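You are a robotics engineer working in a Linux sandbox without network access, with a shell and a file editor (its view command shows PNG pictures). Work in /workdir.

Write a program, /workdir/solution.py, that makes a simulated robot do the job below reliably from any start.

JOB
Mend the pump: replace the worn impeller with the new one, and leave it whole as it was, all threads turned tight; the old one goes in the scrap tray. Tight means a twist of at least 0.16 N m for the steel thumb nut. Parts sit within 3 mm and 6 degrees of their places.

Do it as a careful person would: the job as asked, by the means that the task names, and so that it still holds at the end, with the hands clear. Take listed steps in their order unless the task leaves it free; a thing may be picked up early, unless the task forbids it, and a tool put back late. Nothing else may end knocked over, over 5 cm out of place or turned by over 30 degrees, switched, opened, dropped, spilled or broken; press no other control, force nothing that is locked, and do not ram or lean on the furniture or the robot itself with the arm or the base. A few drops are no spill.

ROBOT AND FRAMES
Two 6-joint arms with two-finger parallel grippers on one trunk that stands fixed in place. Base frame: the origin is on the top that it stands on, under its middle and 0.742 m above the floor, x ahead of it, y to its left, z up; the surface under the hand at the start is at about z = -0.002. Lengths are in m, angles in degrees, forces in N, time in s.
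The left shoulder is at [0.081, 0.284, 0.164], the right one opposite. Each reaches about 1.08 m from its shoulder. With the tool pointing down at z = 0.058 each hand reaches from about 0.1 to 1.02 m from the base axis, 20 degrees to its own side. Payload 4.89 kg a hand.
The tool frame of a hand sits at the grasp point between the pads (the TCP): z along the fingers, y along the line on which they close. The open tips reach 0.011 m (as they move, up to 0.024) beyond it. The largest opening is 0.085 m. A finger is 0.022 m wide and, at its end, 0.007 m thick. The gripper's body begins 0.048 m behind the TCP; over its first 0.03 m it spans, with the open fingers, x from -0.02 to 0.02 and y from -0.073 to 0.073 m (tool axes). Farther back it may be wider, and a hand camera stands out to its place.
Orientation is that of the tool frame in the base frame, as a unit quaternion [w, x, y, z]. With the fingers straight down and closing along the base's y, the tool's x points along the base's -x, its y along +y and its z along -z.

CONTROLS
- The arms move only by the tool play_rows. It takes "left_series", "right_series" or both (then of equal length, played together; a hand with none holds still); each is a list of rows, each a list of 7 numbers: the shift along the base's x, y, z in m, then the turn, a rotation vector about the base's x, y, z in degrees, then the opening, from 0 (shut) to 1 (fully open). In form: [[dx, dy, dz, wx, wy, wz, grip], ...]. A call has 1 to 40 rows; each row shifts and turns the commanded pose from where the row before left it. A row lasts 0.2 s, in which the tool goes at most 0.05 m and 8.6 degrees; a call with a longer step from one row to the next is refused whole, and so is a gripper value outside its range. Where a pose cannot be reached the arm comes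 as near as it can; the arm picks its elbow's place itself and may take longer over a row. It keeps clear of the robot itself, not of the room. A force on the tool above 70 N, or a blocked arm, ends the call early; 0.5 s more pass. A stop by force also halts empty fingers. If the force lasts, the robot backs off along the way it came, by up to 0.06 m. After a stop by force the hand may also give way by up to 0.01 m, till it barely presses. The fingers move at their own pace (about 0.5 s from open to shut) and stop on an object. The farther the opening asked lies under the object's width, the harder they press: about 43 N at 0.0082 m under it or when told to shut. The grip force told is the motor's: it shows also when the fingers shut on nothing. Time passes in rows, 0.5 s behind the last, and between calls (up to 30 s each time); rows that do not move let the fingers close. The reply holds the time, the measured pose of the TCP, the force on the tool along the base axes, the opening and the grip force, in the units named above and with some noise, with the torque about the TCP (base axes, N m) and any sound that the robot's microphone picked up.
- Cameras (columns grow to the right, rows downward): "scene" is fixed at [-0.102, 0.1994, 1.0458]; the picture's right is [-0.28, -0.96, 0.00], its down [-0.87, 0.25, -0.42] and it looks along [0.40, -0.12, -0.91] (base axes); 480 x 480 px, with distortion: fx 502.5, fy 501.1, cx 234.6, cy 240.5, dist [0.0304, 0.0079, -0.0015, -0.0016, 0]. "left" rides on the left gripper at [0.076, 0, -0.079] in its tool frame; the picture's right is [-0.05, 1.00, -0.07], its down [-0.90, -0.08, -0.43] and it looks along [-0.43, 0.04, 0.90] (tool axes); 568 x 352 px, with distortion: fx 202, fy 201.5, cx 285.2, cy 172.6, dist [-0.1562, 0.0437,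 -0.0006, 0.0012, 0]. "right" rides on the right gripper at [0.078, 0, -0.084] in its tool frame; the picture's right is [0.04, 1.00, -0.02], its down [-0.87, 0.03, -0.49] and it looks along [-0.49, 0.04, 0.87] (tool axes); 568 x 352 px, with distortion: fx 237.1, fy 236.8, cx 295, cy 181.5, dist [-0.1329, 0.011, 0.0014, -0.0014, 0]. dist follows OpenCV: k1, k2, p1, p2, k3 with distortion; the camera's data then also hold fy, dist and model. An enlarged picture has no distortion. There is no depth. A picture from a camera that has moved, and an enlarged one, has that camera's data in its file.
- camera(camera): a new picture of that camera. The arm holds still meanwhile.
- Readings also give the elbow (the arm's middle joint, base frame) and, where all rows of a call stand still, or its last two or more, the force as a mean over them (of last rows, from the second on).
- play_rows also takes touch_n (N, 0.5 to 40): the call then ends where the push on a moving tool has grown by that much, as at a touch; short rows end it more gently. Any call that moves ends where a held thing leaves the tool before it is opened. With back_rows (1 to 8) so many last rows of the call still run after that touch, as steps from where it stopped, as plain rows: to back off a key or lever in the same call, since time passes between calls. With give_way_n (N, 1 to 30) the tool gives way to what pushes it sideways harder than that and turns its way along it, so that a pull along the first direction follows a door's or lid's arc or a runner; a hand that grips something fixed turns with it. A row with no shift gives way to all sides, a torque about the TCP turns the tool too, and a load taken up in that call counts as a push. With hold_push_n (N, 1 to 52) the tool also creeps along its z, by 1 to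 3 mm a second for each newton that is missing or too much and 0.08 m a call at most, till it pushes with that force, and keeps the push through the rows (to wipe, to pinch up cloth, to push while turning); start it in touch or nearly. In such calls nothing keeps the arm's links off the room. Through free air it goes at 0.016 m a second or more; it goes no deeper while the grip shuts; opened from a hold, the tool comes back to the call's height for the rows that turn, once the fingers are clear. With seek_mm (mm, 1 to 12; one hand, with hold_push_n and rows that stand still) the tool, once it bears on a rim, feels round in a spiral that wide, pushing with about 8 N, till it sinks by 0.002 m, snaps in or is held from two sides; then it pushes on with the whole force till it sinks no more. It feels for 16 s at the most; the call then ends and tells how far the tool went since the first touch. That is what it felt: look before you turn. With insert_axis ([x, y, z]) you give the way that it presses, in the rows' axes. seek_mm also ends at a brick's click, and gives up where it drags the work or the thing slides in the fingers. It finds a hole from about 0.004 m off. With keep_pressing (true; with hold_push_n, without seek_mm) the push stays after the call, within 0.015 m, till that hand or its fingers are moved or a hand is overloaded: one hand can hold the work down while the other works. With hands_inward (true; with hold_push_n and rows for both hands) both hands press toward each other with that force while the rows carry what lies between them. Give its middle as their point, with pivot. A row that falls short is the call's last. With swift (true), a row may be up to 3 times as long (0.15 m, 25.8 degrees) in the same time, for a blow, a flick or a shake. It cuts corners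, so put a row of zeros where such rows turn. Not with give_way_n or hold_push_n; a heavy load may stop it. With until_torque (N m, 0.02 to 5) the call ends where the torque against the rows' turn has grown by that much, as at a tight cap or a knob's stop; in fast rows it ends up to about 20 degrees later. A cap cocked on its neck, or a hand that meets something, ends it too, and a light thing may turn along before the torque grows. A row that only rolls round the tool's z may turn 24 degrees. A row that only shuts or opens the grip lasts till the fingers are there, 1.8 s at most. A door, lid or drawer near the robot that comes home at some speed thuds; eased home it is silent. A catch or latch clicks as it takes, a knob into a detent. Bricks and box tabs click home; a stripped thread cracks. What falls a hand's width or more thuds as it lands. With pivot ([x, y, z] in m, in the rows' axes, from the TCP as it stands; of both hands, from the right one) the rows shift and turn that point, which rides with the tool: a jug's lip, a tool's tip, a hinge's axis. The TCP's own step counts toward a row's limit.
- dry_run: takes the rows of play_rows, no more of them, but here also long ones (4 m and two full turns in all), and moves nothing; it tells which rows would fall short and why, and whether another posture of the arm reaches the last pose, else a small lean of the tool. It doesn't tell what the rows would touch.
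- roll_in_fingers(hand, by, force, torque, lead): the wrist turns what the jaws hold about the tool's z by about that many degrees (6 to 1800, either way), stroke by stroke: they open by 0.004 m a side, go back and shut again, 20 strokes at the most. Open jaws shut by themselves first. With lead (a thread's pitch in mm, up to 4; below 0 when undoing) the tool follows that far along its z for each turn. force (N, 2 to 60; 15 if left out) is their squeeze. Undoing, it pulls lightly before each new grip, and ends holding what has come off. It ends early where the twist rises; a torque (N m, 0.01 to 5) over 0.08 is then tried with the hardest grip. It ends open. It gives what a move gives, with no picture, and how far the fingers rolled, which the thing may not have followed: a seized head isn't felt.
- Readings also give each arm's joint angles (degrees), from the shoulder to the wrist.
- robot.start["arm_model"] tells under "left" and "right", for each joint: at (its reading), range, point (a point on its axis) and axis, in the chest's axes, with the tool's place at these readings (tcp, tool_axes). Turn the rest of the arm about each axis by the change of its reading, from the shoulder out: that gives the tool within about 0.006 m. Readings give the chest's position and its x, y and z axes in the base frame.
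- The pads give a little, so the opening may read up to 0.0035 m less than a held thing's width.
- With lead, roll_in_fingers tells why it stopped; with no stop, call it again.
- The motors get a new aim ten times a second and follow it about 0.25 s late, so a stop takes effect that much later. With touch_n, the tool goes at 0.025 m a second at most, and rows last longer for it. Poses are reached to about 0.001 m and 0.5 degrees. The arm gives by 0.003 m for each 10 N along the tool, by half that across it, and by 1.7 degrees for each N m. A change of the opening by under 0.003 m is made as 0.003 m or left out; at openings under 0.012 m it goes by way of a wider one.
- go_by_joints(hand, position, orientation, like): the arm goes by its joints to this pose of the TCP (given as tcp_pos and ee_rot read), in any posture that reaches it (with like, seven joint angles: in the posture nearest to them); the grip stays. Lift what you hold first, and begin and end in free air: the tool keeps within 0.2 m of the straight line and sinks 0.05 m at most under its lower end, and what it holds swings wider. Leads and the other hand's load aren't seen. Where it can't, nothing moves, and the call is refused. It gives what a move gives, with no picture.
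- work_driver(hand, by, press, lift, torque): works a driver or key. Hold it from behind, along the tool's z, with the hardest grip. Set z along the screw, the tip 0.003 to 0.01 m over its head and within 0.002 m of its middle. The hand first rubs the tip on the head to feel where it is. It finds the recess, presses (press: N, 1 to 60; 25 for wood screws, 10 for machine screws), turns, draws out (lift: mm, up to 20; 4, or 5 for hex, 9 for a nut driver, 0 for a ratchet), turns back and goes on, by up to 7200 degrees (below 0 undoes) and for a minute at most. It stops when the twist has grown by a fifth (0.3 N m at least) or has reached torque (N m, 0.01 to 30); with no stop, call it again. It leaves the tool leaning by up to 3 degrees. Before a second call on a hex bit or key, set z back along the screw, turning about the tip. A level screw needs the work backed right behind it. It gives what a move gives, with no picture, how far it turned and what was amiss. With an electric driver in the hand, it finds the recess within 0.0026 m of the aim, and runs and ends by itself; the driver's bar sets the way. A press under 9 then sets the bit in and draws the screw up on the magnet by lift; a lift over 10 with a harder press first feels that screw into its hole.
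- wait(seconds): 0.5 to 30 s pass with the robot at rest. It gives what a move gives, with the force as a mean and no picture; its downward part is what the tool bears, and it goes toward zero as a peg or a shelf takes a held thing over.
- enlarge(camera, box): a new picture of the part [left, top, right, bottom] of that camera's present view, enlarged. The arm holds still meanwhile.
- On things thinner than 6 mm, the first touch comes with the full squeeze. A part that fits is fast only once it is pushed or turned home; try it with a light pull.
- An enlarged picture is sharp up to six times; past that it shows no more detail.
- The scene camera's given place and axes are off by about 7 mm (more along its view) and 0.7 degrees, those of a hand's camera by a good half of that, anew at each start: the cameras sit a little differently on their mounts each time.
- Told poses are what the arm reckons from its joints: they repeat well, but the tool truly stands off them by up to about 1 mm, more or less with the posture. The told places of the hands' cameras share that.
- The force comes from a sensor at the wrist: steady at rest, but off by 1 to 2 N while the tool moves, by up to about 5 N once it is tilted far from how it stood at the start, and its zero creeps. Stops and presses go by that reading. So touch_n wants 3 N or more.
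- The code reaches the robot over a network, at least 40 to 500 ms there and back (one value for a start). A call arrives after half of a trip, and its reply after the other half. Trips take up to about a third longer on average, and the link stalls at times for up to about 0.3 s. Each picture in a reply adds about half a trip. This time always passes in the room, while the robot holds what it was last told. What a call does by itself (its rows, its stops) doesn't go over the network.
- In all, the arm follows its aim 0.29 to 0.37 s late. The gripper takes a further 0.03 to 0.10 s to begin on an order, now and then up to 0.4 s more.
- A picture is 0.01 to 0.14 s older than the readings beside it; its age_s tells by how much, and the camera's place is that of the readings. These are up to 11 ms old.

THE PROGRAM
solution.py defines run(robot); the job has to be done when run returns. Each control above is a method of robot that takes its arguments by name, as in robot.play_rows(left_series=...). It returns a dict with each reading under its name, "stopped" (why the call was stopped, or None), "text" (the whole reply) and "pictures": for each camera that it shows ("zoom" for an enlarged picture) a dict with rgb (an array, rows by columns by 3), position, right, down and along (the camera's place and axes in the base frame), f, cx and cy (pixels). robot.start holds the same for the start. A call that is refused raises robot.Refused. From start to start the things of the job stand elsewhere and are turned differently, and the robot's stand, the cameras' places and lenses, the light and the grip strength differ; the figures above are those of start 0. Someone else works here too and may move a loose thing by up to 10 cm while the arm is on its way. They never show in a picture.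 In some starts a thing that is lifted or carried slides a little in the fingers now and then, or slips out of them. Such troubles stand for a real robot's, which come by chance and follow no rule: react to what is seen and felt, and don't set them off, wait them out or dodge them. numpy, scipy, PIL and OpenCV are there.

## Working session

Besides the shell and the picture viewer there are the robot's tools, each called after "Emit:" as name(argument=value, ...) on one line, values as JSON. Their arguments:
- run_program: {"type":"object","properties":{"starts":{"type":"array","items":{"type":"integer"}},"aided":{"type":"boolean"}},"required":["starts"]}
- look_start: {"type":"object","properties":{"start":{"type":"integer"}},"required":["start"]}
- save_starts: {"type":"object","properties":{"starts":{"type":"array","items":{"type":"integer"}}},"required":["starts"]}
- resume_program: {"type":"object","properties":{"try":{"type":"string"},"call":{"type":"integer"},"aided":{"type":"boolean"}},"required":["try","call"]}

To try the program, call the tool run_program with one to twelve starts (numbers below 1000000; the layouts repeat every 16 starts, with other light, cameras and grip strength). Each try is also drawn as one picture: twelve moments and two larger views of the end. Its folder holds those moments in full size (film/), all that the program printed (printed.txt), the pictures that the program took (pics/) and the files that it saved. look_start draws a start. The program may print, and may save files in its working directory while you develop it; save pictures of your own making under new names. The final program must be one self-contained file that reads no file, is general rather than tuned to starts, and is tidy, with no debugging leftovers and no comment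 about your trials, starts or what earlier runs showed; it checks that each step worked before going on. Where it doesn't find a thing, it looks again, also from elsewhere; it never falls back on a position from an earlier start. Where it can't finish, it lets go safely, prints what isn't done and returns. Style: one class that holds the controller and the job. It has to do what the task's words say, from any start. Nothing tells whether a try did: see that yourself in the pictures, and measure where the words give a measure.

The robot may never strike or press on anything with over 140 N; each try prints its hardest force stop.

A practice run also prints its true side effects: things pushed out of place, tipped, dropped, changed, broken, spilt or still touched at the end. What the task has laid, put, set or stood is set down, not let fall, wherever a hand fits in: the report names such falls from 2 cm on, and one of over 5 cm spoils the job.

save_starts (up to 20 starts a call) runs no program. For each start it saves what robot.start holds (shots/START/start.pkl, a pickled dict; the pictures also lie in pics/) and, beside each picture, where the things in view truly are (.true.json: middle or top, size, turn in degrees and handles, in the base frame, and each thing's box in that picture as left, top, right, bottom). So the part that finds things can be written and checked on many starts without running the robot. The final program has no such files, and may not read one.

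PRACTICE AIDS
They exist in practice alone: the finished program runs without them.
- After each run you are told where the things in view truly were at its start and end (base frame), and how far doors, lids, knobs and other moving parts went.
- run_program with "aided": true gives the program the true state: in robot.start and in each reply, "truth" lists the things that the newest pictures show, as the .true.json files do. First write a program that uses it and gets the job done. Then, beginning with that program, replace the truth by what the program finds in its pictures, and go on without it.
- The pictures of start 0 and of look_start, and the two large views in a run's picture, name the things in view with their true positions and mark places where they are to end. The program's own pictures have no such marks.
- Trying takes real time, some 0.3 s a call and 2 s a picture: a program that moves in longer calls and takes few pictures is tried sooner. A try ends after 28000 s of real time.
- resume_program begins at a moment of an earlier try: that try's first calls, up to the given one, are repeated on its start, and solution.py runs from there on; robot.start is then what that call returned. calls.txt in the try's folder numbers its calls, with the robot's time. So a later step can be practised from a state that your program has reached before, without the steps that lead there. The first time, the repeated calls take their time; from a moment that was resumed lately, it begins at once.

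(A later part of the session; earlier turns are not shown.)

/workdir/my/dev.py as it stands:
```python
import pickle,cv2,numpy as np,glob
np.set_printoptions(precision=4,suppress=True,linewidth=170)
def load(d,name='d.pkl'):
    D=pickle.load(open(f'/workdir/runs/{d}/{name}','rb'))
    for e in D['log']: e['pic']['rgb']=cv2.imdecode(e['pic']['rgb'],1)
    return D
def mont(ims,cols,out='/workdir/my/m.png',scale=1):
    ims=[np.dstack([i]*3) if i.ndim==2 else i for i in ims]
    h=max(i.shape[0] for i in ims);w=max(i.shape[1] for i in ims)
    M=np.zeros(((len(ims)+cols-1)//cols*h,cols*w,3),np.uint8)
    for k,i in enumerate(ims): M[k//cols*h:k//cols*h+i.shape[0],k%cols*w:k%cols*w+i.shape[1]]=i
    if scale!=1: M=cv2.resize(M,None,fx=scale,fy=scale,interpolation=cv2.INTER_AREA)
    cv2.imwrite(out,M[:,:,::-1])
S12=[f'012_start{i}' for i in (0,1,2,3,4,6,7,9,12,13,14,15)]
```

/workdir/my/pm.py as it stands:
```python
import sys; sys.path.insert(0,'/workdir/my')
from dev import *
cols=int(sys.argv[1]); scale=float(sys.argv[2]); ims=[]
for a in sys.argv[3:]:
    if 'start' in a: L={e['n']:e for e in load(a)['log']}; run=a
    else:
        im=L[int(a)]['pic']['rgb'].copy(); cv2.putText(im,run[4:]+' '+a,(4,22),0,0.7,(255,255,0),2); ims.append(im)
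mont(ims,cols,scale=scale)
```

```bash
cd /workdir; sed -n 860,1270p my/sol.py
```

```text
        opening, above = part.width + 2 * FINGER_GAP, self.approach(pose, part)[1]
        return (all(self.clearance(heights, between, opening) > 0.001 for between in np.linspace(pose, above, 10))
                and self.clearance(heights[..., :1], above, opening) > 0.001)

    def workable(self, poses, part, margins):
        """The poses at which the hand fits and which it reaches, those with the widest margin first."""
        tried = set()
        for margin in margins:
            heights = self.obstacles(margin, part)
            fitting = (index for index, pose in enumerate(poses) if index not in tried and self.fits(heights, pose, part))
            for index in islice(fitting, 60):
                tried.add(index)
                if self.reaches(self.approach(poses[index], part)[1], poses[index]):
                    yield poses[index]

    def comes_out(self, pose, part):
        """Whether a part gripped at a pose is clear of the pump's flange once the hand has backed away."""
        lifted = part.top + (self.approach(pose, part)[1] - pose)[:3]
        return part.top[2] > self.height(FLANGE_BOTTOM) or apart(lifted, self.axis) > FLANGE_RADIUS * self.scale + part.span

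    def first_in_reach(self, poses, part):
        pose = next(filter(self.reaches, poses), None)
        if pose is None:
            self.hand_over(f"the {part.name}'s place is out of reach")
        return pose

    # ------------------------------------------------------------ looking

    def snap(self, centre, half):
        """An enlarged picture of a level square, as the robot reckons that its camera stands."""
        pose, lens = self.pose(), self.lens[self.hand]
        rim = centre + bearing(np.arange(0, 360, 22.5)) * np.r_[np.broadcast_to(half, 2), 0]
        pixels = project(remounted(lens, self.mount_error[self.hand]), (rim - pose[:3]) @ axes_of(pose))
        size = np.array(lens["rgb"].shape[1::-1])
        low = np.clip(pixels.min(0), 0, size - 56)
        high = np.clip(pixels.max(0), 56, size)
        grow = np.maximum(56 - (high - low), 0) / 2
        box = np.r_[np.maximum(low - grow, 0), np.minimum(high + grow, size)]
        return self.robot.enlarge(camera=self.hand, box=[int(edge) for edge in box])["pictures"]["zoom"]

    def look(self, centre, half):
        return remounted(self.snap(centre, half), self.mount_error[self.hand])

    def eye_pose(self, eye, yaw, nod):
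        pose = pose_at(eye, yaw, nod)
        return shifted(pose, -axes_of(pose) @ self.lens[self.hand]["position"])

    def survey(self, nudge=0.0):
        """Looks over the whole bench, and maps where it is bare."""
        pictures = []
        for (x, y), (target_x, target_y) in SURVEY:
            nod = 13 + np.degrees(np.arctan2(target_y - y, 0.48))
            pose = self.eye_pose([x + nudge, SIDE[self.hand] * y, 0.48], self.outward(90), nod)
            if self.view_from(pose):
                pictures.append(self.snap(np.array([target_x, SIDE[self.hand] * target_y, 0]), (0.32, 0.15)))
        if len(pictures) < 4:
            raise LookupError("the bench cannot be looked over")
        self.views = [(self.hand, *view) for view in zip(pictures, bench_masks(pictures))]
        self.map_bench()

    def pictures(self):
        return [remounted(picture, self.mount_error[hand]) for hand, picture, _ in self.views]

    def empty_at(self, z):
        """Cells through which, at that height, the bare bench was seen."""
        cells = cells_at(z)
        return np.any([sample(view[2], picture, cells) > 0.5 for view, picture in zip(self.views, self.pictures())], 0)

    def map_bench(self):
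        """Finds the tray, and takes what else is large for a board that leans away from the robot."""
        score, *tray = find_tray(self.pictures(), self.bench + TRAY_RIM - 0.005)
        self.tray = tray if score > 0.35 else None
        self.bare = self.empty_at(self.bench)
        if self.axis is not None:
            self.once_bare = self.once_bare | self.bare
        rows = (CELLS[:, 0, 0] > 0.2) & (CELLS[:, 0, 0] < 0.45)
        for hand, side in SIDE.items():
            ends = np.where(self.bare[rows], side * CELLS[rows, :, 1], 0).max(1)
            slope = np.clip(np.polyfit(CELLS[rows, 0, 0], ends, 1)[0], -0.1, 0.1)
            self.bench_end[hand] = max(self.bench_end[hand], np.median(ends - slope * CELLS[rows, 0, 0]))
        unknown = ~self.bare & (CELLS[..., 0] > 0.17)
        if self.axis is not None:
            unknown &= apart(CELLS, self.axis) > 0.09
        if self.tray:
            unknown &= outside_box(CELLS, *self.tray) > 0.008
        large = cv2.morphologyEx(np.uint8(unknown), cv2.MORPH_OPEN, np.ones((1, 51), np.uint8))
        fringe = (cv2.dilate(large, disc(0.04 / CELL)) > 0) & unknown & ~self.once_bare
        large = ndimage.binary_propagation(large, mask=fringe)
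        rise = ndimage.maximum_filter1d(np.cumsum(large, 0), 41, axis=1) * CELL * 1.7
        self.terrain = np.float32(np.where(large, np.minimum(rise, 0.3), -1))

    def vantages(self, point, part):
        """Moves the camera to one place after another from which it has a free view of a point of a part."""
        heights, eyes = self.obstacles(0.006, part), []
        z = max(point[2] + 0.17, self.height(0.26)) + (part.span if part.place == "lost" else 0)
        for offset, nod in ((0.078, 0), (0.0, 15), (0.14, 0)):
            for yaw in self.outward(60) + np.array([90, -90, 0, 45, -45, 135, -135]):
                eye = at_height(point + offset * bearing(yaw), z)
                pose = self.eye_pose(eye, yaw, nod)
                if (abs(yaw - self.outward(110)) <= 125 and all(apart(eye, other) > 0.07 for other in eyes)
                        and self.free_view(heights, pose, point)
                        and self.clearance(heights, pose, self.opening()) > 0.005 and self.view_from(pose)):
                    eyes.append(eye)
                    yield

    def face_of(self, part, guess, reach):
        """Takes a picture of a part that stands upright; gives its top face, or None."""
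        picture = self.look(guess, part.radius + reach)
        face = find_face(picture, guess, part.rings, self.scale, reach)
        face.picture = picture
        good = face.score > (0.4 if face.fit > 0.4 else 0.7) and abs(face.size - 1) < 0.06
        if good and part.kind == "impeller":
            good = find_vanes(picture, face.centre, self.scale)[0] > 0.2
        return face if good else None

    def sight(self, part, reach=0.012):
        """Measures from two sides where an upright part stands; tells whether it is there."""
        faces, misses, guess = [], 0, part.top
        for _ in self.vantages(part.top, part):
            face = self.face_of(part, guess, 0.006 if faces else reach)
            if face:
                faces.append(face)
                guess = face.centre
            misses += not face
            if len(faces) == 2 or misses == 3:
                break
        if len(faces) < 2:
            return False
        part.rays = [face.ray for face in faces]
        top = meeting_point(part.rays)
        if abs(top[2] - part.top[2]) > 0.006:
            return False
        part.top = top
        finder = {"impeller": find_vanes, "housing": find_ears}.get(part.kind)
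        if finder:
            part.yaw = max(finder(face.picture, top, self.scale) for face in faces)[1]
        return True

    def strays(self, part):
        """Spots of things on the bench that are not accounted for, the likeliest for the part first."""
        clear = self.empty_at(self.bench + 0.4 * part.height) | (apart(CELLS, self.axis) < 0.066 * self.scale)
        if self.tray:
            clear |= outside_box(CELLS, *self.tray) < 0.004
        for other in self.parts:
            if other is not part and other.place == "bench":
                clear |= apart(CELLS, other.top) < other.radius + 0.004
        distance = apart(level_grid(np.zeros(3), part.radius + 0.02, CELL), [0, 0])
        inner, outer = distance < (2 * part.span + part.radius) / 3, np.abs(distance - part.radius - 0.01) < 0.005
        score = correlate(clear, outer / outer.sum() - inner / inner.sum())
        score *= 1 + 2 * correlate(self.once_bare & ~self.bare, inner / inner.sum())
        for hand, side in SIDE.items():
            score[((CELLS - self.base[hand][:2]) * [1, -side] < 0.1).all(-1)] = 0
            score[side * CELLS[..., 1] > self.bench_end[hand]] = 0
        score[(CELLS[..., 0] > FARTHEST_AHEAD - 0.06) | (apart(CELLS, [0, 0]) < TRUNK_FOOT)] = 0
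        for _ in range(5):
            at = np.unravel_index(score.argmax(), score.shape)
            if score[at] < 0.4:
                return
            score[apart(CELLS, CELLS[at]) < part.span + 0.015] = 0
            yield np.r_[CELLS[at], self.bench]

    def hiding_places(self, part, last_seen):
        """Groups of spots at which a missing part may lie, each spot with how far round it and over it to look."""
        if part.place == "lost":
            if apart(last_seen, self.axis) > FLANGE_RADIUS * self.scale:
                yield [(at_height(last_seen, self.bench), 0.025, 0.008)]
            self.survey()
        yield [(spot, 0.016, 0.008) for spot in self.strays(part)]
        if part.place == "lost":
            flange = at_height(self.axis, self.height(FLANGE_TOP))
            spots = [flange, *(flange + 0.045 * self.scale * bearing(self.pump_yaw + np.arange(30, 360, 60)))]
            yield [(spot, 0.024, 0.046) for spot in sorted(spots, key=lambda spot: apart(spot, last_seen))]
            spots = at_height(self.axis, self.bench) + 0.072 * self.scale * bearing(np.arange(0, 360, 45))
            yield [(spot, 0.026, 0.012) for spot in sorted(spots, key=lambda spot: apart(spot, last_seen))]
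            if self.tray:
                corners = self.tray[0] + 0.037 * bearing(self.tray[1] + np.arange(45, 360, 90))
                yield [(at_height(corner, self.bench + TRAY_FLOOR), 0.028, 0.008) for corner in corners]
        self.survey(0.04)
        yield [(spot, 0.016, 0.008) for spot in self.strays(part)]

    def vacant(self, part, places):
        """Which of the places are not those of another part that could be mistaken for this one."""
        return np.all([apart(places, other.top) > other.radius for other in self.parts
                       if other.place in ("pump", "bench", "tray") and other.radius < 1.6 * part.radius], 0)

    def examine(self, part, spot, reach, rise):
        """Looks from three sides for a part that lies anyhow near a spot; gives its score, middle and axis."""
        if spot[2] == self.bench and part.kind in ("housing", "impeller"):
            part.top = spot + UP * part.height
            if self.sight(part, reach) and self.vacant(part, part.top):
                return SimpleNamespace(score=1.0, middle=part.top - UP * part.height / 2, axis=UP)
        low, high = sorted([part.span, part.height / 2])
        step = min(part.span / 7, 0.0024)
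        places = np.vstack([level_grid(spot + UP * z, reach, step).reshape(-1, 3)
                            for z in np.arange(0.8 * low, np.hypot(low, high) + rise, step)])
        places = places[self.vacant(part, places)]
        pictures = [self.look(spot + UP * (low + rise / 2), 1.5 * reach + 1.6 * part.span)
                    for _ in islice(self.vantages(spot + UP * 2 * low, part), 3)]
        return find_lying(pictures, part, places) if len(pictures) > 1 and len(places) else None

    def search(self, part):
        """The middle and the axis of a missing part; places at which the fingers have failed count for less."""
        last_seen, best = part.top, (0.0,)
        for spots in self.hiding_places(part, last_seen):
            for spot in spots:
                found = self.examine(part, *spot)
                if found and found.score > part.likeness:
                    failures = sum(apart(found.middle, place) < 0.006 for place in self.fumbled)
                    merit = found.score / part.likeness * 0.7 ** failures
                    best = max(best, (merit, found.middle, found.axis), key=lambda find: find[0])
                if best[0] > 1.4:
                    break
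            if best[0] > 1.25:
                break
        if best[0]:
            return best[1:]
        part.top, part.place = last_seen, "lost"
        self.hand_over(f"the {part.name} cannot be found")

    def on_seat(self, part):
        """Whether a part stands upright on its seat or is stuck over it; measures how high."""
        home, last_seen = self.home(part), part.top
        for rise in (0.002, 0.011, 0.02):
            part.top = home + UP * rise
            if self.sight(part) and apart(part.top, home) < 0.004:
                part.place = "pump"
                return True
        part.top = last_seen
        return False

    def find(self, part):
        """Finds a loose part, and stands it on the bench if it has fallen over or onto something."""
        if part.place == "bench":
            if self.sight(part):
                return
            part.place = "lost"
        if part.place == "lost" and apart(part.top, self.home(part)) < 0.06 and self.on_seat(part):
            return
        for _ in range(6):
            middle, axis = self.search(part)
            part.top = middle + axis * part.height / 2
            in_tray = self.tray and outside_box(middle, *self.tray) < -0.008 and middle[2] < self.bench + TRAY_RIM
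            if in_tray and part.worn:
                part.place = "tray"
                return
            if axis[2] > 0.88 and part.top[2] < self.bench + part.height + 0.005 and not in_tray and self.sight(part):
                part.place = "bench"
                return
            part.place = "lost"
            self.stand_up(part, middle, axis)
        raise LookupError(f"the {part.name} does not stay upright")

    # ------------------------------------------------------------ measuring the pump

    def find_pump(self):
        """Rough places of the tops of the pump's three nuts, and a picture of it from above."""
        distance = apart(level_grid(np.zeros(3), 0.11, CELL), [0, 0])
        inner, outer = distance < 0.06, (distance > 0.085) & (distance < 0.105)
        for nudge in (0.0, 0.04):
            self.survey(nudge)
            score = correlate(~self.empty_at(0.065), inner / inner.sum() - outer / outer.sum())
            score[CELLS[..., 0] < 0.09] = -1
            if self.tray:
                score[outside_box(CELLS, *self.tray) < 0.02] = -1
            for _ in range(3):
                peak = CELLS[np.unravel_index(score.argmax(), score.shape)]
                near = apart(CELLS, peak) < 0.06
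                guess = np.r_[CELLS[near & (score > score.max() - 0.03)].mean(0), STUD_TOP]
                score[near] = -1
                pose = self.eye_pose(at_height(guess + 0.03 * bearing(self.outward(90)), 0.46), self.outward(90), 15)
                if self.view_from(pose):
                    picture = self.snap(guess, 0.09)
                    quality, nuts = find_nuts(picture, guess)
                    if quality > 0.35:
                        return nuts, picture
        raise RuntimeError("the pump cannot be found")

    def calibrate(self, nuts):
        """Views the nuts from all round, which tells both their places and how the camera is mounted."""
        sightings, miss = [], np.inf
        self.jaws[self.hand] = 0.06
        # the TCP's shift ahead and toward its own side, its height, the camera's turn and the nod
        for ahead, aside, z, turn, nod in ((0, -0.04, 0.33, 90, 15), (0, 0, 0.31, 200, 0), (0, 0.05, 0.2, 195, 0),
                                           (0.05, 0, 0.2, 120, 0), (0, 0.04, 0.2, 90, -10),
                                           (0.03, -0.02, 0.21, 70, 25), (0.03, 0.04, 0.2, 30, 0)):
            middle = nuts.mean(0)
            pose = pose_at([middle[0] + ahead, middle[1] + SIDE[self.hand] * aside, z], self.outward(turn), nod)
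            if not self.view_from(pose):
                continue
            scale = apart(nuts, middle).mean() / STUD_CIRCLE
            reach = 0.016 if len(sightings) < 9 else 0.006
            for index, nut in enumerate(nuts):
                raw = self.snap(nut, 0.012 + reach)
                picture = remounted(raw, self.mount_error[self.hand])
                face = find_face(picture, nut, SHAPES["nut"]["rings"], scale, reach, 0.08)
                if face.score > 0.4 and face.fit > 0.45:
                    sightings.append((index, raw, (face.centre - picture["position"]) @ camera_axes(picture)))
            if sightings:
                self.mount_error[self.hand], nuts, miss = fit_mount(sightings, nuts)
        if len(sightings) >= 12 and miss < 0.0003:
            self.measured[self.hand] = nuts

    def measure_pump(self):
        """Measures the pump with both hands, as each reckons places a little differently; gives its housing."""
        nuts, overhead = self.find_pump()
        finder = self.hand
        for _ in SIDE:
            self.change_hand()
            self.calibrate(nuts)
        if not self.measured:
            raise LookupError("the pump cannot be measured well enough")
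        if self.hand not in self.measured:
            self.change_hand()
        self.studs = self.measured[self.hand]
        self.axis = self.studs.mean(0)
        self.scale = apart(self.studs, self.axis).mean() / STUD_CIRCLE
        self.bench = self.studs[:, 2].min() - STUD_TOP * self.scale
        self.map_bench()
        housing = self.add_part("housing", "housing")
        if self.sight(housing):
            self.bench = housing.top[2] - housing.seat
        ears = np.array([angle_of(stud - self.axis) for stud in self.studs])
        self.pump_yaw = housing.yaw = ear_opposite_outlet(remounted(overhead, self.mount_error[finder]), housing.top,
                                                          self.scale, ears[0] + wrap(ears - ears[0], 120).mean())
        return housing

    def add_part(self, name, kind, place="pump", stud=None, worn=False):
        shape = {key: value if key in ("flats", "rings", "likeness") else np.array(value) * self.scale
                 for key, value in SHAPES[kind].items()}
        part = SimpleNamespace(name=name, kind=kind, place=place, stud=stud, worn=worn, yaw=self.pump_yaw,
                               span=shape["body"][:, 0].max(), **shape)
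        part.top = self.home(part)
        self.parts.append(part)
        return part

    def home(self, part):
        """Where the middle of a part's top is when it is fitted."""
        return at_height(self.axis if part.stud is None else self.studs[part.stud], self.bench + part.seat)

    # ------------------------------------------------------------ taking and setting down

    def yaws(self, first, period, near=None):
        """The yaws of a series that the wrist can take, the nearest to a given or else a handy one first."""
        near = self.outward(70) if near is None else near
        yaws = near + wrap(first - near, period) + period * np.arange(-14, 15)
        return sorted(yaws[np.abs(yaws - self.outward(85)) <= 140], key=lambda yaw: abs(yaw - near))

    def grip_pose(self, part, top, yaw, nod=0.0):
        pose = pose_at(top + UP * (0.011 * abs(np.sin(np.radians(nod))) - part.depth), yaw, nod)
        return shifted(pose, -tip_reach(part.width) * axes_of(pose)[:, 2])

    def descend(self, pose, part, short):
        """Comes down to just short of a pose, feeling for anything in the way."""
        way, above = self.approach(pose, part)
        self.travel(above)
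        if self.lower(pose[2] + short, 5, 0.004, way):
            self.missed[self.hand].append(pose)
            self.move(above)
            self.survey()
            raise LookupError(f"something is in the way of the {part.name}")

    def reach_round(self, part, pose):
        """Brings the open fingers down on both sides of a part; gives the pose that they came from."""
        self.jaws[self.hand] = part.width + 2 * FINGER_GAP
        self.descend(pose, part, 0.001)
        self.settle(pose)
        return self.approach(pose, part)[1]

    def close_on(self, part, least):
        self.grip(0)
        if not least - 0.002 < self.opening() < part.width + 0.003:
            self.grip(part.width + 2 * FINGER_GAP)
            raise LookupError(f"the fingers did not close on the {part.name}")

    def now_holding(self, part):
        """Notes how a part that has just been gripped sits in the fingers."""
        pose, face = self.pose(), self.face_of(part, part.top, 0.005) if part.kind != "cap" else None
        self.held, part.place, part.pinch = part, "hand", self.opening()
        part.size = face.size if face else None
        part.offset = axes_of(pose).T @ ((face.centre if face else part.top) - pose[:3]) * [1, bool(face), 1]
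        part.twist = part.yaw - pose[3]
        part.nod = 5 * round(pose[4:] @ bearing(pose[3] - 90)[:2] / 5)

    def holding_pose(self, top, yaw, lean=0):
        """The pose that brings the held part, upright but for a lean, with its top to a place."""
        pose = pose_at(top, yaw, self.held.nod + lean)
        return shifted(pose, -axes_of(pose) @ self.held.offset)

    def held_top(self):
        pose = self.pose()
        return pose[:3] + axes_of(pose) @ self.held.offset

    def still_square(self, part):
        """Allows for the held part's sliding down in the fingers; tells whether it did nothing worse."""
        if not part.size:
            return True
        self.play(still=1)
        pose, top = self.pose(), self.held_top()
        face = self.face_of(part, top, 0.008)
        if not face:
            return False
        eye = face.ray[0]
        farther = apart(top, eye) / apart(face.centre, eye)
        slid = eye + farther * (face.centre - eye)
        part.offset = axes_of(pose).T @ (slid - pose[:3])
        return apart(slid, top) < 0.0007 and abs(face.size * farther - part.size) < 0.012

    def let_go(self, place, way=at_height):
        part = self.held
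        part.top, part.yaw, part.place = self.held_top(), self.pose()[3] + part.twist, place
        self.held = None
```

```bash
cd /workdir; sed -n 1270,1670p my/sol.py
```

```text
        self.held = None
        self.grip(part.width + 2 * FINGER_GAP)
        self.move(way(self.pose(), self.pose()[2] + part.depth + 0.03), step=0.012)

    def grips(self, part, near):
        """Poses at which this hand can take a standing part: upright, square and in view first, then any that fits."""
        heights, top = self.obstacles(0.006, part), at_height(part.top, max(part.top[2], self.bench + part.height))

        def holds(pose):
            x, _, z = (top - UP * 0.4 * part.depth - pose[:3]) @ axes_of(pose)
            return abs(x) < 0.0075 and z < tip_reach(part.width) - 0.0015 and self.comes_out(pose, part)

        square = sorted((self.grip_pose(part, top, yaw) for yaw in self.yaws(part.yaw + 90, part.flats, near)),
                        key=lambda pose: not self.free_view(heights, pose, top))
        awkward = (self.grip_pose(part, top + shift * bearing(yaw), yaw, nod)
                   for nod in NODS for shift in (0, 0.006, -0.006) for yaw in self.yaws(part.yaw, 10))
        for poses, margins in ((square, (0.012, 0.006, 0.003)), (awkward, (0.006, 0.003, 0))):
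            yield from self.workable(list(filter(holds, poses)), part, margins)

    def cannot_get_at(self, part):
        """Breaks the step off, so that a loose part beside this one is moved away or the other hand tries."""
        self.in_way = next((other for other in self.parts if other is not part and other.place == "bench"
                            and apart(other.top, part.top) < other.radius + part.span + 0.02), None)
        if self.in_way:
            raise LookupError(f"the {self.in_way.name} is in the way of the {part.name}")
        self.hand_over(f"the {part.name} is out of reach")

    def pick_up(self, part, near=None):
        """Takes a part that has just been found on the bench; tells whether it is held squarely."""
        pose = next(self.grips(part, near), None)
        if pose is None:
            self.cannot_get_at(part)
        above = self.reach_round(part, pose)
        in_sight = self.free_view(self.obstacles(0.006, part), pose, part.top)
        face = in_sight and self.face_of(part, part.top, 0.004)
        if face:
            part.top = meeting_point(part.rays + [face.ray])
        self.close_on(part, 0.84 * part.width)
        self.now_holding(part)
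        self.move(above, step=0.012)
        return in_sight and not part.nod and abs(part.offset[0]) < 0.003 and part.pinch > part.width - 0.003

    def turning_grips(self, part, middle, axis):
        """Poses for taking a fallen part, each with the nod that then sets it most upright; the best first."""
        tilt, heights, grips = 0 if part.worn else np.degrees(np.arccos(axis[2])), self.obstacles(0, part), []
        waist = middle + axis * (part.height / 2 - 0.0065)
        for yaw in self.yaws(angle_of(axis), 18):
            skew = abs(bearing(yaw + 90) @ axis)
            if 0.35 < skew < 0.96 or skew > 0.35 and part.height > part.width:
                continue
            for nod in NODS:
                end = np.clip(nod + np.copysign(tilt, bearing(yaw) @ axis), min(NODS), max(NODS)) if skew <= 0.35 else nod
                pose = pose_at(waist, yaw, nod)
                pose = shifted(pose, axes_of(pose) @ [0.01 * np.sin(np.radians(nod)) * abs(axis[2]), 0,
                                                      0.0045 - tip_reach(part.width)])
                lift = max(0.0025 - self.clearance(heights, pose, part.width), 0)
                if lift < 0.002 + 0.005 * abs(axis[2]) and self.comes_out(pose, part):
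                    cost = max(tilt - abs(end - nod), 10) + 0.1 * abs(nod) + 0.05 * abs(end) + 30 * skew
                    grips.append((cost, shifted(pose, UP * lift), end))
        return [grip[1:] for grip in sorted(grips, key=lambda grip: grip[0])]

    def stand_up(self, part, middle, axis):
        """Takes a fallen part as it lies, and sets it on the bare bench turned toward upright; a worn one in the tray."""
        grips = self.turning_grips(part, middle, axis)
        pose = next(self.workable([grip[0] for grip in grips], part, (0.003, 0)), None)
        if pose is None:
            self.cannot_get_at(part)
        self.fumbled.append(middle)
        above = self.reach_round(part, pose)
        self.close_on(part, 0.8 * min(part.width, part.height))
        self.fumbled.clear()
        self.held, part.place, part.pinch, part.twist = part, "hand", self.opening(), 0.0
        part.offset = held_middle = axes_of(pose).T @ (middle - pose[:3])
        self.draw_out(above, "lost", touch_n=20)
        for part.nod in next(grip[1] for grip in grips if grip[0] is pose) * np.array([1, 0.8, 0.5, 0]):
            up = axes_of(pose_at(pose[:3], pose[3], part.nod))[2]
            upright = np.clip(up @ axes_of(pose).T @ axis, -1, 1)
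            bottom = part.height / 2 * abs(upright) + part.span * np.sqrt(1 - upright ** 2)
            fingertips = ((held_middle - hand_points(round(part.pinch, 3))) @ up).max() + 0.002
            part.offset = held_middle + up * (part.height - max(bottom, fingertips))
            if self.parking(part) is not None:
                break
        if part.worn:
            self.set_down(self.tray_pose(part), "lost")
        else:
            self.put_aside(shared=True)
        part.place = "lost"

    def draw_out(self, pose, place, **options):
        """Lifts the held part slowly to a pose, and leaves it in its place if it sticks there."""
        part = self.held
        if self.play(pose, step=0.002, **options):
            self.relax()
            self.let_go(place, slid_to)
            raise LookupError(f"the {part.name} does not come loose")

    def parking(self, part, shared=False):
        """A pose at which this hand can stand a part on the bare bench, or None."""
        free = self.bare & (self.obstacles(0, part)[..., 0] < self.bench + 0.001)
        free &= apart(CELLS, self.axis) > 0.085 * self.scale
        room = ndimage.distance_transform_edt(free) * CELL - part.radius
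        handy = (room > 0.012) & (CELLS[..., 0] > 0.1) & (np.abs(CELLS[..., 1]) < 0.42)
        for hand in SIDE if shared else [self.hand]:
            handy &= apart(CELLS, self.base[hand]) > 0.25
            handy &= (SIDE[hand] * CELLS[..., 1] > -0.1) | (CELLS[..., 0] > 0.22)
        cramped = np.maximum((0.06 if shared else 0.033) - room, 0)
        cost = np.where(handy, apart(CELLS, self.home(part)) + 8 * cramped, np.inf)[::5, ::5].ravel()
        spots = cells_at(self.bench + part.height + 0.003)[::5, ::5].reshape(-1, 3)
        spots = spots[np.argsort(cost)[:min(np.isfinite(cost).sum(), 150)]]
        yaws = sorted(self.yaws(self.outward(60), 30)[:8], key=lambda yaw: abs(yaw - self.aim[self.hand][3]))
        poses = [self.holding_pose(spot, yaw) if self.held else self.grip_pose(part, spot, yaw)
                 for spot in spots for yaw in yaws]
        return next(self.workable(poses, part, (0.018, 0.009)), None)

    def set_down(self, pose, place):
        """Lowers the held part till it stands, and lets go of it."""
        part = self.held
        self.descend(pose, part, 0.012)
        if not self.lower(pose[2] - 0.014, 4):
            raise RuntimeError(f"there is nothing under the {part.name} to stand it on")
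        self.let_go(place)
        part.top = at_height(part.top, self.bench + part.height + (TRAY_FLOOR if place == "tray" else 0))

    def put_aside(self, shared=False):
        pose = self.parking(self.held, shared)
        if pose is None and shared:
            pose = self.parking(self.held)
        if pose is None:
            raise RuntimeError(f"there is no room to set the {self.held.name} down")
        self.set_down(pose, "bench")

    def tray_pose(self, part):
        """A pose at which this hand can stand a part in the tray, leaning it if it must."""
        if not self.tray:
            self.survey(0.04)
        if not self.tray:
            self.hand_over("the scrap tray cannot be found")
        middle = at_height(self.tray[0], self.bench + TRAY_FLOOR + part.height)
        poses = []
        for lean in (0, 12, -12, 24):
            for share in (0, 0.5, -0.5, 1, -1):
                for yaw in self.yaws(self.tray[1], 90):
                    spare = TRAY_HALF[round((yaw - self.tray[1]) / 90) % 2] - part.radius - 0.009
                    top = middle + share * spare * bearing(yaw) + UP * 0.012 * abs(np.radians(lean))
                    poses.append(self.holding_pose(top, yaw, lean) if self.held else self.grip_pose(part, top, yaw, lean))
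        pose = next(self.workable(poses, part, (0.003, 0)), None)
        if pose is None:
            self.hand_over("the scrap tray is out of reach")
        return pose

    # ------------------------------------------------------------ taking the pump apart

    def sweep(self):
        """The yaws between which the wrist rolls a nut, with the camera turned away from the trunk."""
        return sorted([self.outward(48), self.outward(205)])

    def check_turning_room(self, nut):
        low, high = (self.grip_pose(nut, self.home(nut), yaw) for yaw in self.sweep())
        if not self.reaches(low, high):
            self.hand_over(f"the {nut.name}'s stud is out of reach")

    def roll(self, nut, way, force, torque):
        reply = self.call("roll_in_fingers", hand=self.hand, by=way * 1800, force=force, torque=torque,
                          lead=way * THREAD_PITCH_MM)
        self.aim[self.hand], self.jaws[self.hand] = self.pose(), self.opening()
        if self.opening() < 0.8 * nut.width:
            nut.place = "lost"
            self.grip(nut.width + 2 * FINGER_GAP)
            raise LookupError(f"the {nut.name} is not between the fingers")
        return reply["stopped"] or ""

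    def unscrew(self, nut):
        self.check_turning_room(nut)
        pose = self.grip_pose(nut, at_height(self.home(nut), nut.top[2]), self.sweep()[0])
        self.reach_round(nut, pose)
        for _ in range(7):
            if "come off" in self.roll(nut, -1, 30, 0.8):
                self.jaws[self.hand] = 0
                nut.top = at_height(pose[:3], nut.top[2]) + self.pose()[:3] - pose[:3]
                self.now_holding(nut)
                self.play(shifted(self.aim[self.hand], UP * 0.02), step=0.003)
                return
            self.settle(at_height(pose, min(self.pose()[2], pose[2] + THREAD_LENGTH)))
        raise LookupError(f"the {nut.name} does not come off")

    def pull_off(self, part):
        """Grips a part of the pump, with the fingers between the studs, and draws it straight up."""
        part.top = at_height(self.home(part), part.top[2])
        self.reach_round(part, self.first_in_reach(
            [self.grip_pose(part, part.top, yaw) for yaw in self.yaws(self.pump_yaw, 60)], part))
        self.close_on(part, 0.84 * part.width)
        self.now_holding(part)
        self.draw_out(shifted(self.aim[self.hand], UP * 0.04), "pump")

    def remove(self, part):
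        """Takes a part off the pump and stands it on the bench."""
        if part.place == "lost":
            self.find(part)
        if part.place == "pump":
            if self.parking(part) is None:
                self.hand_over(f"there is no room to set the {part.name} down")
            (self.unscrew if part.kind == "nut" else self.pull_off)(part)
        if part.place == "hand":
            self.put_aside()

    def scrap(self, part):
        """Takes the worn impeller off the pump and stands it in the tray."""
        if part.place in ("lost", "bench"):
            self.find(part)
        if part.place == "tray":
            return
        if part.place == "pump":
            self.tray_pose(part)
            self.pull_off(part)
        elif part.place == "bench":
            self.pick_up(part)
        self.set_down(self.tray_pose(part), "tray")
        picture = self.look(part.top, 0.06)
        around = part.top - UP * part.height + (part.radius + 0.004) * bearing(self.pose()[3] + np.arange(-60, 60.0))
        if np.median(sample(redness(picture), picture, around[None])) < 0.4:
            part.place = "lost"
            raise LookupError(f"the {part.name} is not in the tray")

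    # ------------------------------------------------------------ building it up

    def fetch(self, part, near=None):
        """Takes a part squarely in the hand; tells whether it is held, and not on the pump already."""
        if part.place in ("lost", "bench"):
            self.find(part)
        if part.place == "bench" and not self.pick_up(part, near):
            self.put_aside(shared=True)
            raise LookupError(f"the {part.name} cannot be gripped squarely")
        return part.place == "hand"

    def slip_over(self, part, tip, yaws, push):
        """Guides the held part over its shaft or studs, which it meets with its top at tip, and pushes it down."""
        home = self.home(part)
        yaw = self.first_in_reach([self.holding_pose(home, yaw) for yaw in yaws], part)[3]
        self.travel(self.holding_pose(at_height(home, tip + 0.014), yaw))
        if not self.still_square(part):
            self.put_aside()
            raise LookupError(f"the {part.name} has slid in the fingers")
        if part.kind == "housing":
            yaw -= self.ear_error(part)
        entry, seated = (self.holding_pose(top, yaw) for top in (at_height(home, tip), home))
        self.settle(shifted(entry, UP * 0.004), 0.0003, step=0.003)
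        self.lower(seated[2] - 0.004, 5, step=0.0008)
        self.feed(seated[2] - 0.002, push)
        if self.pose()[2] > entry[2] - 0.003:
            self.play(still=10, hold_push_n=push, seek_mm=3)
            self.relax()
            self.feed(seated[2] - 0.002, push)
        if self.pose()[2] > entry[2] - 0.003:
            self.play(shifted(entry, UP * 0.012), step=0.002)
            self.put_aside()
            raise LookupError(f"the {part.name} does not go on")

    def press_home(self, part, opening):
        """Presses on a part's top with the fingertips, and feels how high it then sits."""
        home = self.home(part)
        pose = self.first_in_reach([pose_at(home + UP * (tip_reach(opening) + 0.03), yaw)
                                    for yaw in self.yaws(self.pump_yaw, 60)], part)
        self.travel(pose)
        self.grip(opening)
        self.settle(pose)
        if self.lower(pose[2] - 0.036, 5, step=0.002):
            self.feed(pose[2] - 0.036, PRESS_N)
            self.move(at_height(pose, self.pose()[2] + 0.005), step=0.005)
            self.lower(pose[2] - 0.036, 5)
        part.top = at_height(home, self.pose()[2] - tip_reach(opening))
        self.move(pose, step=0.01)
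        self.check_seat(part, part.top[2] > home[2] - 0.003)

    def check_seat(self, part, present):
        """Makes sure that a part was found on its seat; if it sits too high, it is taken off again."""
        if not present:
            part.place = "lost"
            raise LookupError(f"the {part.name} is not on the pump")
        if part.top[2] > self.home(part)[2] + SEAT_SLACK and not (part.kind == "cap" and self.snapped):
            self.remove(part)
            raise LookupError(f"the {part.name} does not go home")

    def fit_impeller(self, part):
        if self.fetch(part):
            self.slip_over(part, self.height(SHAFT_TOP) + part.height, self.yaws(self.pump_yaw, 60), 38)
            self.let_go("pump")
        self.press_home(part, 0.0095)

    def fit_cap(self, part, impeller):
        if self.fetch(part):
            self.snapped = False
            self.slip_over(part, self.height(SHAFT_TOP) + part.height, self.yaws(self.pump_yaw, 60), 12)
            self.let_go("pump")
        self.press_home(part, 0.002)
        if not self.snapped and part.top[2] - part.seat > impeller.top[2] - impeller.seat + 0.0005:
            raise LookupError(f"the {part.name} does not snap on")

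    def fit_housing(self, part):
        if self.fetch(part):
            self.slip_over(part, self.height(STUD_TOP + EAR_DEPTH + EAR_THICKNESS),
                           self.yaws(self.pump_yaw - part.twist, 360), 15)
            self.let_go("pump")
        self.check_seat(part, self.on_seat(part))

    def ear_error(self, part):
        """How much farther the held housing is turned than was thought, by its hole nearest the camera."""
        top, ear = self.held_top(), self.pose()[3] + wrap(part.twist, 120)
        guess = top + self.scale * (STUD_CIRCLE * bearing(ear) - UP * EAR_DEPTH)
        hole = find_face(self.look(guess, 0.012), guess, EAR_HOLE, self.scale, 0.005, 0.15)
        return wrap(angle_of(hole.centre - top) - ear) if hole.score > 0.4 else 0.0

    def fit_nut(self, nut):
        self.check_turning_room(nut)
        if self.fetch(nut, self.sweep()[1]):
            self.slip_over(nut, self.height(STUD_TOP) + nut.height, self.sweep()[1:], 6)
            nut.top, nut.place, self.held = self.held_top(), "pump", None
        else:
            self.reach_round(nut, self.grip_pose(nut, at_height(self.home(nut), nut.top[2]), self.sweep()[1]))
        self.tighten(nut)
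        self.check_seat(nut, self.on_seat(nut))

    def tighten(self, nut):
        pose = self.grip_pose(nut, self.home(nut), self.sweep()[1])
        for _ in range(6):
            if "torque asked" in self.roll(nut, 1, 20, TIGHT_NM):
                self.move(shifted(self.pose(), UP * 0.03), step=0.012)
                return
            self.settle(at_height(pose, max(self.pose()[2], pose[2])))
        raise LookupError(f"the {nut.name} does not tighten")

    # ------------------------------------------------------------ the job

    def make_way(self):
        """Empties the hand, and stands a loose part that has been in the way elsewhere."""
        self.back_out()
        part, self.in_way = self.in_way, None
        if part:
            self.find(part)
            self.pick_up(part)
        if self.held:
            self.put_aside()

    def attempt(self, step, *arguments):
        """Does a step, with the right hand if it can; begins it anew after a mishap, with the other hand if that recurs."""
        if self.hand != "right" and ("right" in self.measured or not self.measured):
            self.change_hand()
        mishaps = []
        while len(mishaps) < 12:
            try:
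                self.make_way()
                if len(mishaps) > 1 and mishaps[-1] == mishaps[-2] and OTHER[self.hand] in self.measured:
                    self.change_hand()
                return step(*arguments)
            except LookupError as trouble:
                mishaps.append((str(trouble), self.hand))
        raise RuntimeError(mishaps[-1][0])

    def steps(self):
        """The steps of the job in their order, each with what it achieves."""
        housing = self.attempt(self.measure_pump)
        nuts = [self.add_part(f"{name} thumb nut", "nut", stud=stud)
                for stud, name in enumerate(("first", "second", "third"))]
        cap = self.add_part("shaft cap", "cap")
        worn = self.add_part("worn impeller", "impeller", worn=True)
        new = self.add_part("new impeller", "impeller", "unseen")
        return [("finding", self.find, new),
                *(("taking off", self.remove, part) for part in (*nuts, housing, cap)),
                ("scrapping", self.scrap, worn), ("fitting", self.fit_impeller, new),
                ("fitting", self.fit_cap, cap, new), ("fitting", self.fit_housing, housing),
                *(("tightening", self.fit_nut, nut) for nut in nuts)]

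    def withdraw(self):
        """Sets down what the hand still holds, and takes it clear of the work."""
        with suppress(LookupError, RuntimeError, self.robot.Refused):
            if self.held:
                self.put_aside()
        if self.held:
            part, self.held = self.held, None
            self.lower(self.bench, 5, step=0.004)
            self.grip(part.width + 2 * FINGER_GAP)
        with suppress(LookupError, RuntimeError, self.robot.Refused):
            self.stand_back()

    def mend(self):
        steps = []
        try:
            steps = self.steps()
            while steps:
                self.attempt(*steps[0][1:])
                steps.pop(0)
            print("The pump is mended.")
        except (LookupError, RuntimeError, self.robot.Refused) as trouble:
            undone = ", ".join(f"{doing} the {part.name}" for doing, _, part, *_ in steps) or "the whole repair"
            print(f"Stopped, as {trouble}. Not done: {undone}.")
        self.withdraw()


def run(robot):
    PumpRepair(robot).mend()
```

```bash
cd /workdir; python3 my/pm.py 3 0.6 038_start3 752 757 836; cat my/harness.py; cat my/x_slip.py; cat mk.sh
```

```text
# ======================= development harness =======================
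import pickle as _pk, traceback as _tb, time as _time, sys as _sys, functools as _ft, inspect as _insp
np.set_printoptions(precision=4, suppress=True, linewidth=200)
_LOG = []; _PICS = []; _STATE = dict(n=0, t=0, T={}, depth=0)
def _log(*a): _LOG.append('%4d %6.1f ' % (_STATE['n'], _STATE['t']) + ' ' * _STATE['depth'] + ' '.join(str(x) for x in a))
def _brief(x):
    if isinstance(x, SimpleNamespace):
        if hasattr(x, 'name'): return f'<{x.name} {x.place} {x.top} y{x.yaw:.1f}>'
        if hasattr(x, 'middle'): return f'({x.score:.3f}, {x.middle}, {x.axis.round(2)})'
        if hasattr(x, 'score'): return f'<face s{x.score:.2f} f{x.fit:.2f} z{x.size:.4f} {x.centre}>'
    if isinstance(x, dict): return '<pic>'
    if isinstance(x, (tuple, list)): return '(' + ', '.join(_brief(y) for y in x[:6]) + ')'
    if isinstance(x, np.ndarray): return str(x).replace('\n', '') if x.size < 20 else '<arr>'
    if isinstance(x, (float, np.floating)): return '%.4f' % x
    return str(x)[:120]
class _Spy:
    def __init__(s, r): s._r = r; s.start = r.start; s.Refused = r.Refused; s.job = None
    def __getattr__(s, name):
        f = getattr(s._r, name)
        def g(**k):
            r = f(**k); _STATE['n'] += 1; _STATE['t'] = r.get('time_s', _STATE['t']); h = s.job.hand
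            ex = [l.split('; the commanded')[0].replace(' (%s hand)' % h, '').replace('the force on the tool changed by as much as was asked', 'touch') for l in r['text'].split('\n') if l and not l.startswith(('left_', 'right_', 'left joints', 'right joints', 'chest', 'time_s'))]
            if 'heard' in r['text']: _log('HEARD', repr(r.get('heard')))
            if name in ('enlarge', 'camera'):
                p = dict(list(r['pictures'].values())[0]); p['rgb'] = cv2.imencode('.png', p['rgb'])[1]
                _PICS.append(dict(n=_STATE['n'], pic=p, err=s.job.mount_error[h].copy(), pose=s.job.pose(), hand=h, truth=r.get('truth'), tag=[fr.function for fr in _insp.stack(0)[1:12] if fr.function not in ('w', 'snap', 'look')], scale=s.job.scale))
                d = {}
                for o in r.get('truth') or []:
                    if 'centre' in o and o['name'] != 'leaflet': d.setdefault(o['name'], []).append((tuple(o['centre']), o['yaw'], o['tilt']))
                for n, v in d.items():
                    old = _STATE['T'].setdefault(n, [])
                    for o in v:
                        if o not in old[-6:]: old.append(o); _log('  TRUE', n, *o, 'rel', ((np.array(o[0]) - s.job.pose()[:3]) * 1e3).round(1))
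            elif name == 'dry_run':
                if 'short' in r['text']: _log('  . dry', r['text'][:130])
            else:
                el = r[h + '_elbow']; pp = s.job.__class__.pose(SimpleNamespace(readings=r, hand=h)); de = arm_joints(pp, s.job.base[h], SIDE[h])[-1] - el
                if abs(de[1]) > 0.015 or abs(el[1]) > s.job.bench_end[h] + 0.085: _log('ELBOW', el, de, s.job.bench_end)
                o = {a: b for a, b in k.items() if not a.endswith('_series') and a != 'hand'}
                _log('  .', name[:4], len(k.get(h + '_series', [])), o or '', s.job.__class__.pose(SimpleNamespace(readings=r, hand=h))[:4], 'F', r[h + '_force'], 'Tz', r[h + '_wrist_torque'][2], 'o', r[h + '_opening'], 'g', r[h + '_grasp_force'], ex or '')
            return r
        return g
def _wrap(f, name, enter):
    @_ft.wraps(f)
    def w(*a, **k):
        args = ', '.join(_brief(x) for x in a if not isinstance(x, PumpRepair))
        if enter: _log('>', name, args); _STATE['depth'] += 1
        try: r = f(*a, **k)
        except Exception as e:
            _STATE['depth'] -= enter; _log('!!', name, repr(e)); raise
        _STATE['depth'] -= enter
        parts = [_brief(x) for x in a if isinstance(x, SimpleNamespace) and hasattr(x, 'name')]
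        if r is not None or parts: _log('<', name, _brief(r) if r is not None else '', *parts[:1] if enter else '')
        return r
    return w
_QUIET = set('__init__ call pose opening force outward rows path play check_hold move settle grip lower reaches height obstacles clearance route travel snap look eye_pose pictures empty_at sweep grip_yaws grip_pose holding_pose held_top add_part now_holding roll face_of home yaws descend in_tray check_turning_room reach_round relax close_on let_go attempt first_in_reach free_view turning_grips steps overreach vacant can_follow routes raised view_from headroom approach fits comes_out'.split()) | set(globals().get('_MORE_QUIET', []))
for _n, _f in list(vars(PumpRepair).items()):
    if _insp.isfunction(_f) and _n not in _QUIET and not _insp.isgeneratorfunction(_f): setattr(PumpRepair, _n, _wrap(_f, _n, 1))
for _n in [n for n in list(globals()) if n.startswith('find_') or n in ('fit_mount', 'fit_held')]: globals()[_n] = _wrap(globals()[_n], _n, 0)
_att = PumpRepair.attempt
def _attempt(job, step, *a):
    _SAVED[_STATE['n']] = _pk.dumps({k: v for k, v in vars(job).items() if k not in ('robot', 'views', 'readings')})
    def logged(*a):
        try: return step(*a)
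        except LookupError as e: print(str(e).replace('the ', '')); raise
    return _att(job, logged, *a)
PumpRepair.attempt = _attempt; _SAVED = {}
def _restore(job, run, n):
    d = _pk.load(open(f'/workdir/runs/{run}/d.pkl', 'rb')); vars(job).update(_pk.loads(d['saved'][n])); _STATE['n'] = n
def print(*a): _log('PRINT', *a)
def run(robot):
    spy = _Spy(robot); t0 = _time.process_time(); w0 = _time.time()
    if 'arm_model' not in spy.start or not all(h in spy.start.get('pictures', {}) for h in SIDE):
        s0 = _pk.load(open('/workdir/shots/0/start.pkl', 'rb')); spy.start = dict(s0, **{k: v for k, v in robot.start.items() if k != 'pictures'})
    job = spy.job = PumpRepair(spy)
    try: globals().get('_experiment', PumpRepair.mend)(job)
    except Exception: _log(_tb.format_exc()); _sys.stdout.write(_tb.format_exc().strip().split('\n')[-1][:150] + '\n')
    _log('cpu', _time.process_time() - t0, 'wall', _time.time() - w0)
    _sys.stdout.write('\n'.join(' '.join(l.replace('PRINT ', '').replace('retry the', '').split())[:130] for l in _LOG if 'PRINT' in l and 'slipped out' not in l)[-600:])
    open('log.txt', 'w').write('\n'.join(_LOG) + '\n')
    _pk.dump(dict(log=_PICS, saved=_SAVED), open('d.pkl', 'wb'))
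_P = 0.14; _MAXSLIP = 3
def _experiment(job):
    rng = np.random.default_rng(int(abs(job.aim["left"][0]) * 1e4) + int(_time.time()) % 1000)
    plain = job.call; count = [0]
    def call(control, **k):
        rows = k.get(job.hand + "_series")
        callers = [f.function for f in _insp.stack(0)]
        if control == "play_rows" and job.held and len(rows) > 5 and ("travel" in callers or "draw_up" in callers and rng.random() < 0.3) and "stand_up" not in callers and count[0] < _MAXSLIP and rng.random() < _P:
            count[0] += 1; n = int(rng.integers(0, len(rows) - 2)); g = min(1, (job.held.width + 0.008) / WIDEST)
            k[job.hand + "_series"] = rows[:n] + [r[:6] + [g] for r in rows[n:n + 3]]
            plain(control, **k); print("SLIP", job.held.name, job.pose()[:3].round(3))
            return dict(plain(control, **{job.hand + "_series": [[0] * 6 + [g]] * 2}), stopped="the held thing left the tool")
        return plain(control, **k)
    type(job).call = staticmethod(call)
    job.mend()
#!/bin/sh
cd /workdir && cat my/sol.py my/harness.py $@ > solution.py && python3 -c "import solution"
```

View /workdir/my/m.png

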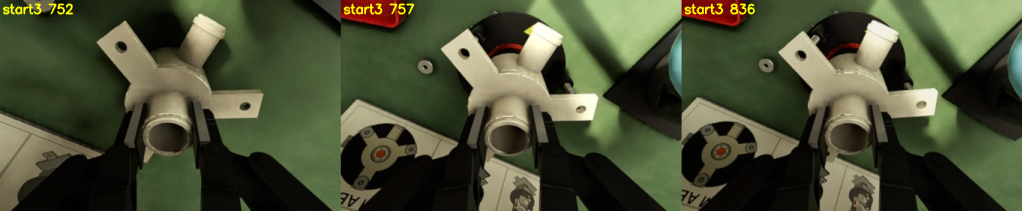

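```bash
cd /workdir; cat my/pm.py; grep -n "still_square\|now_hold" runs/038_start3/log.txt | head -20; ./lg 038_start3 750 758 220 | head -30; ls runs | tr '\n' ' ' | cut -c1-3000
```

```text
import sys; sys.path.insert(0,'/workdir/my')
from dev import *
cols=int(sys.argv[1]); scale=float(sys.argv[2]); ims=[]
for a in sys.argv[3:]:
    if 'start' in a: L={e['n']:e for e in load(a)['log']}; run=a
    else:
        im=L[int(a)]['pic']['rgb'].copy(); cv2.putText(im,run[4:]+' '+a,(4,22),0,0.7,(255,255,0),2); ims.append(im)
mont(ims,cols,scale=scale)
746: 621 1135.0    > still_square <new impeller hand [0.3301 0.0757 0.0085] y43.5>
751: 623 1136.0    < still_square True <new impeller hand [0.3301 0.0757 0.0085] y43.5>
839: 696 1240.9    > still_square <shaft cap hand [0.3003 0.1349 0.0053] y-30.2>
840: 696 1240.9    < still_square True <shaft cap hand [0.3003 0.1349 0.0053] y-30.2>
916: 755 1325.6    > still_square <housing hand [0.2706 0.3762 0.0665] y3.0>
920: 757 1326.6    < still_square False <housing hand [0.2706 0.3762 0.0665] y3.0>
1020: 834 1431.3    > still_square <housing hand [ 0.3591 -0.1096  0.0669] y4.5>
1024: 836 1432.3    < still_square False <housing hand [ 0.3591 -0.1096  0.0669] y4.5>
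1122: 913 1537.0    > still_square <housing hand [0.2712 0.3465 0.0666] y-10.2>
1126: 915 1538.0    < still_square False <housing hand [0.2712 0.3465 0.0666] y-10.2>
1168: 941 1581.0    > still_square <housing hand [ 0.3463 -0.1359  0.0665] y0.5>
1172: 943 1582.0    < still_square True <housing hand [ 0.3463 -0.1359  0.0665] y0.5>
1236: 990 1651.0    > still_square <first thumb nut hand [0.3003 0.1951 0.0069] y-54.6>
1240: 992 1652.0    < still_square True <first thumb nut hand [0.3003 0.1951 0.0069] y-54.6>
1445:1153 1928.4    > still_square <second thumb nut hand [0.3151 0.2543 0.0061] y-189.7>
1450:1155 1929.4    < still_square True <second thumb nut hand [0.3151 0.2543 0.0061] y-189.7>
1523:1209 2148.2    > still_square <third thumb nut hand [0.2579 0.0442 0.0073] y-64.9>
1527:1211 2149.2    < still_square True <third thumb nut hand [0.2579 0.0442 0.0073] y-64.9>
 750 1317.7 < find_face <face s0.87 f0.85 z0.9903 [0.27 0.3757 0.0672]>
 751 1319.3 . play 2 [0.2703 0.3763 0.0658 212.8826] F [-0.3, 0.2, 0.4] Tz -0.03 o 0.0313 g 42.2 
 752 1319.3 TRUE pump housing (0.271, 0.376, 0.03) -87.0 0 rel [0.7 -0.3 -35.8]
 752 1319.3 < find_face <face s0.82 f0.81 z0.9950 [0.2706 0.3758 0.0665]>
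 753 1321.0 . play 3 [0.2709 0.3765 0.0995 212.8826] F [-0.2, 0.2, -1.0] Tz -0.03 o 0.0313 g 41.5 
 753 1321.0 < pick_up True <housing hand [0.2706 0.3762 0.0665] y3.0>
 753 1321.0 < fetch True <housing hand [0.2706 0.3762 0.0665] y3.0>
 753 1321.0 > slip_over <housing hand [0.2706 0.3762 0.0665] y3.0>, 0.1547, (213.3067), 15
 755 1325.6 . play 18 [0.1759 0.1521 0.1666 212.8826] F [0.2, 0.2, -0.1] Tz 0.0 o 0.0313 g 41.7 
 755 1325.6 > still_square <housing hand [0.2706 0.3762 0.0665] y3.0>
 756 1326.6 . play 1 [0.1759 0.1519 0.1664 212.8826] F [0.2, 0.3, 0.0] Tz 0.0 o 0.0313 g 41.8 
 757 1326.6 TRUE pump housing (0.176, 0.152, 0.131) -87.0 0 rel [0.1 0.1 -35.4]
 757 1326.6 < find_face <face s0.77 f0.52 z1.0497 [0.1766 0.1527 0.1672]>
 757 1326.6 < still_square False <housing hand [0.2706 0.3762 0.0665] y3.0>
 757 1326.6 > put_aside 
 757 1326.6 > parking <housing hand [0.2706 0.3762 0.0665] y3.0>, False
 758 1326.6 < parking [0.3451 -0.1353 0.0679 210. 0. 0. ] <housing hand [0.2706 0.3762 0.0665] y3.0>
 758 1326.6 > set_down [0.3451 -0.1353 0.0679 210. 0. 0. ], bench
002_start0 004_start0 005_start0 006_start0 007_start0 008_start0 009_start0 010_start0 011_start0 012_start0 012_start1 012_start12 012_start13 012_start14 012_start15 012_start2 012_start3 012_start4 012_start6 012_start7 012_start9 013_start1 013_start2 014_start4 015_start0 015_start1 015_start2 015_start4 016_start0 016_start1 016_start2 016_start4 017_start0 017_start1 017_start11 017_start3 017_start4 017_start6 018_start4 019_start1 020_start6 021_start0 021_start1 021_start2 021_start3 021_start4 021_start6 022_start12 022_start13 022_start15 022_start5 022_start8 022_start9 023_start0 023_start10 023_start11 023_start12 023_start13 023_start14 023_start2 023_start5 023_start6 023_start7 023_start8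 023_start9 024_start1 024_start13 024_start15 024_start3 024_start4 024_start6 024_start8 024_start9 026_start3 027_start3 028_start3 029_start1 029_start15 029_start3 029_start4 029_start7 029_start8 030_start15 031_start3 032_start0 032_start10 032_start11 032_start12 032_start14 032_start15 032_start2 032_start3 032_start4 032_start5 032_start7 032_start8 033_start100 033_start101 033_start102 033_start103 033_start104 033_start105 033_start106 033_start107 033_start108 033_start109 033_start110 033_start111 034_start109 035_start109 036_start0 036_start13 036_start4 036_start7 037_start2 037_start7 038_start0 038_start1 038_start11 038_start13 038_start14 038_start15 038_start2 038_start3 038_start4 038_start6 038_start8 038_start9 
```

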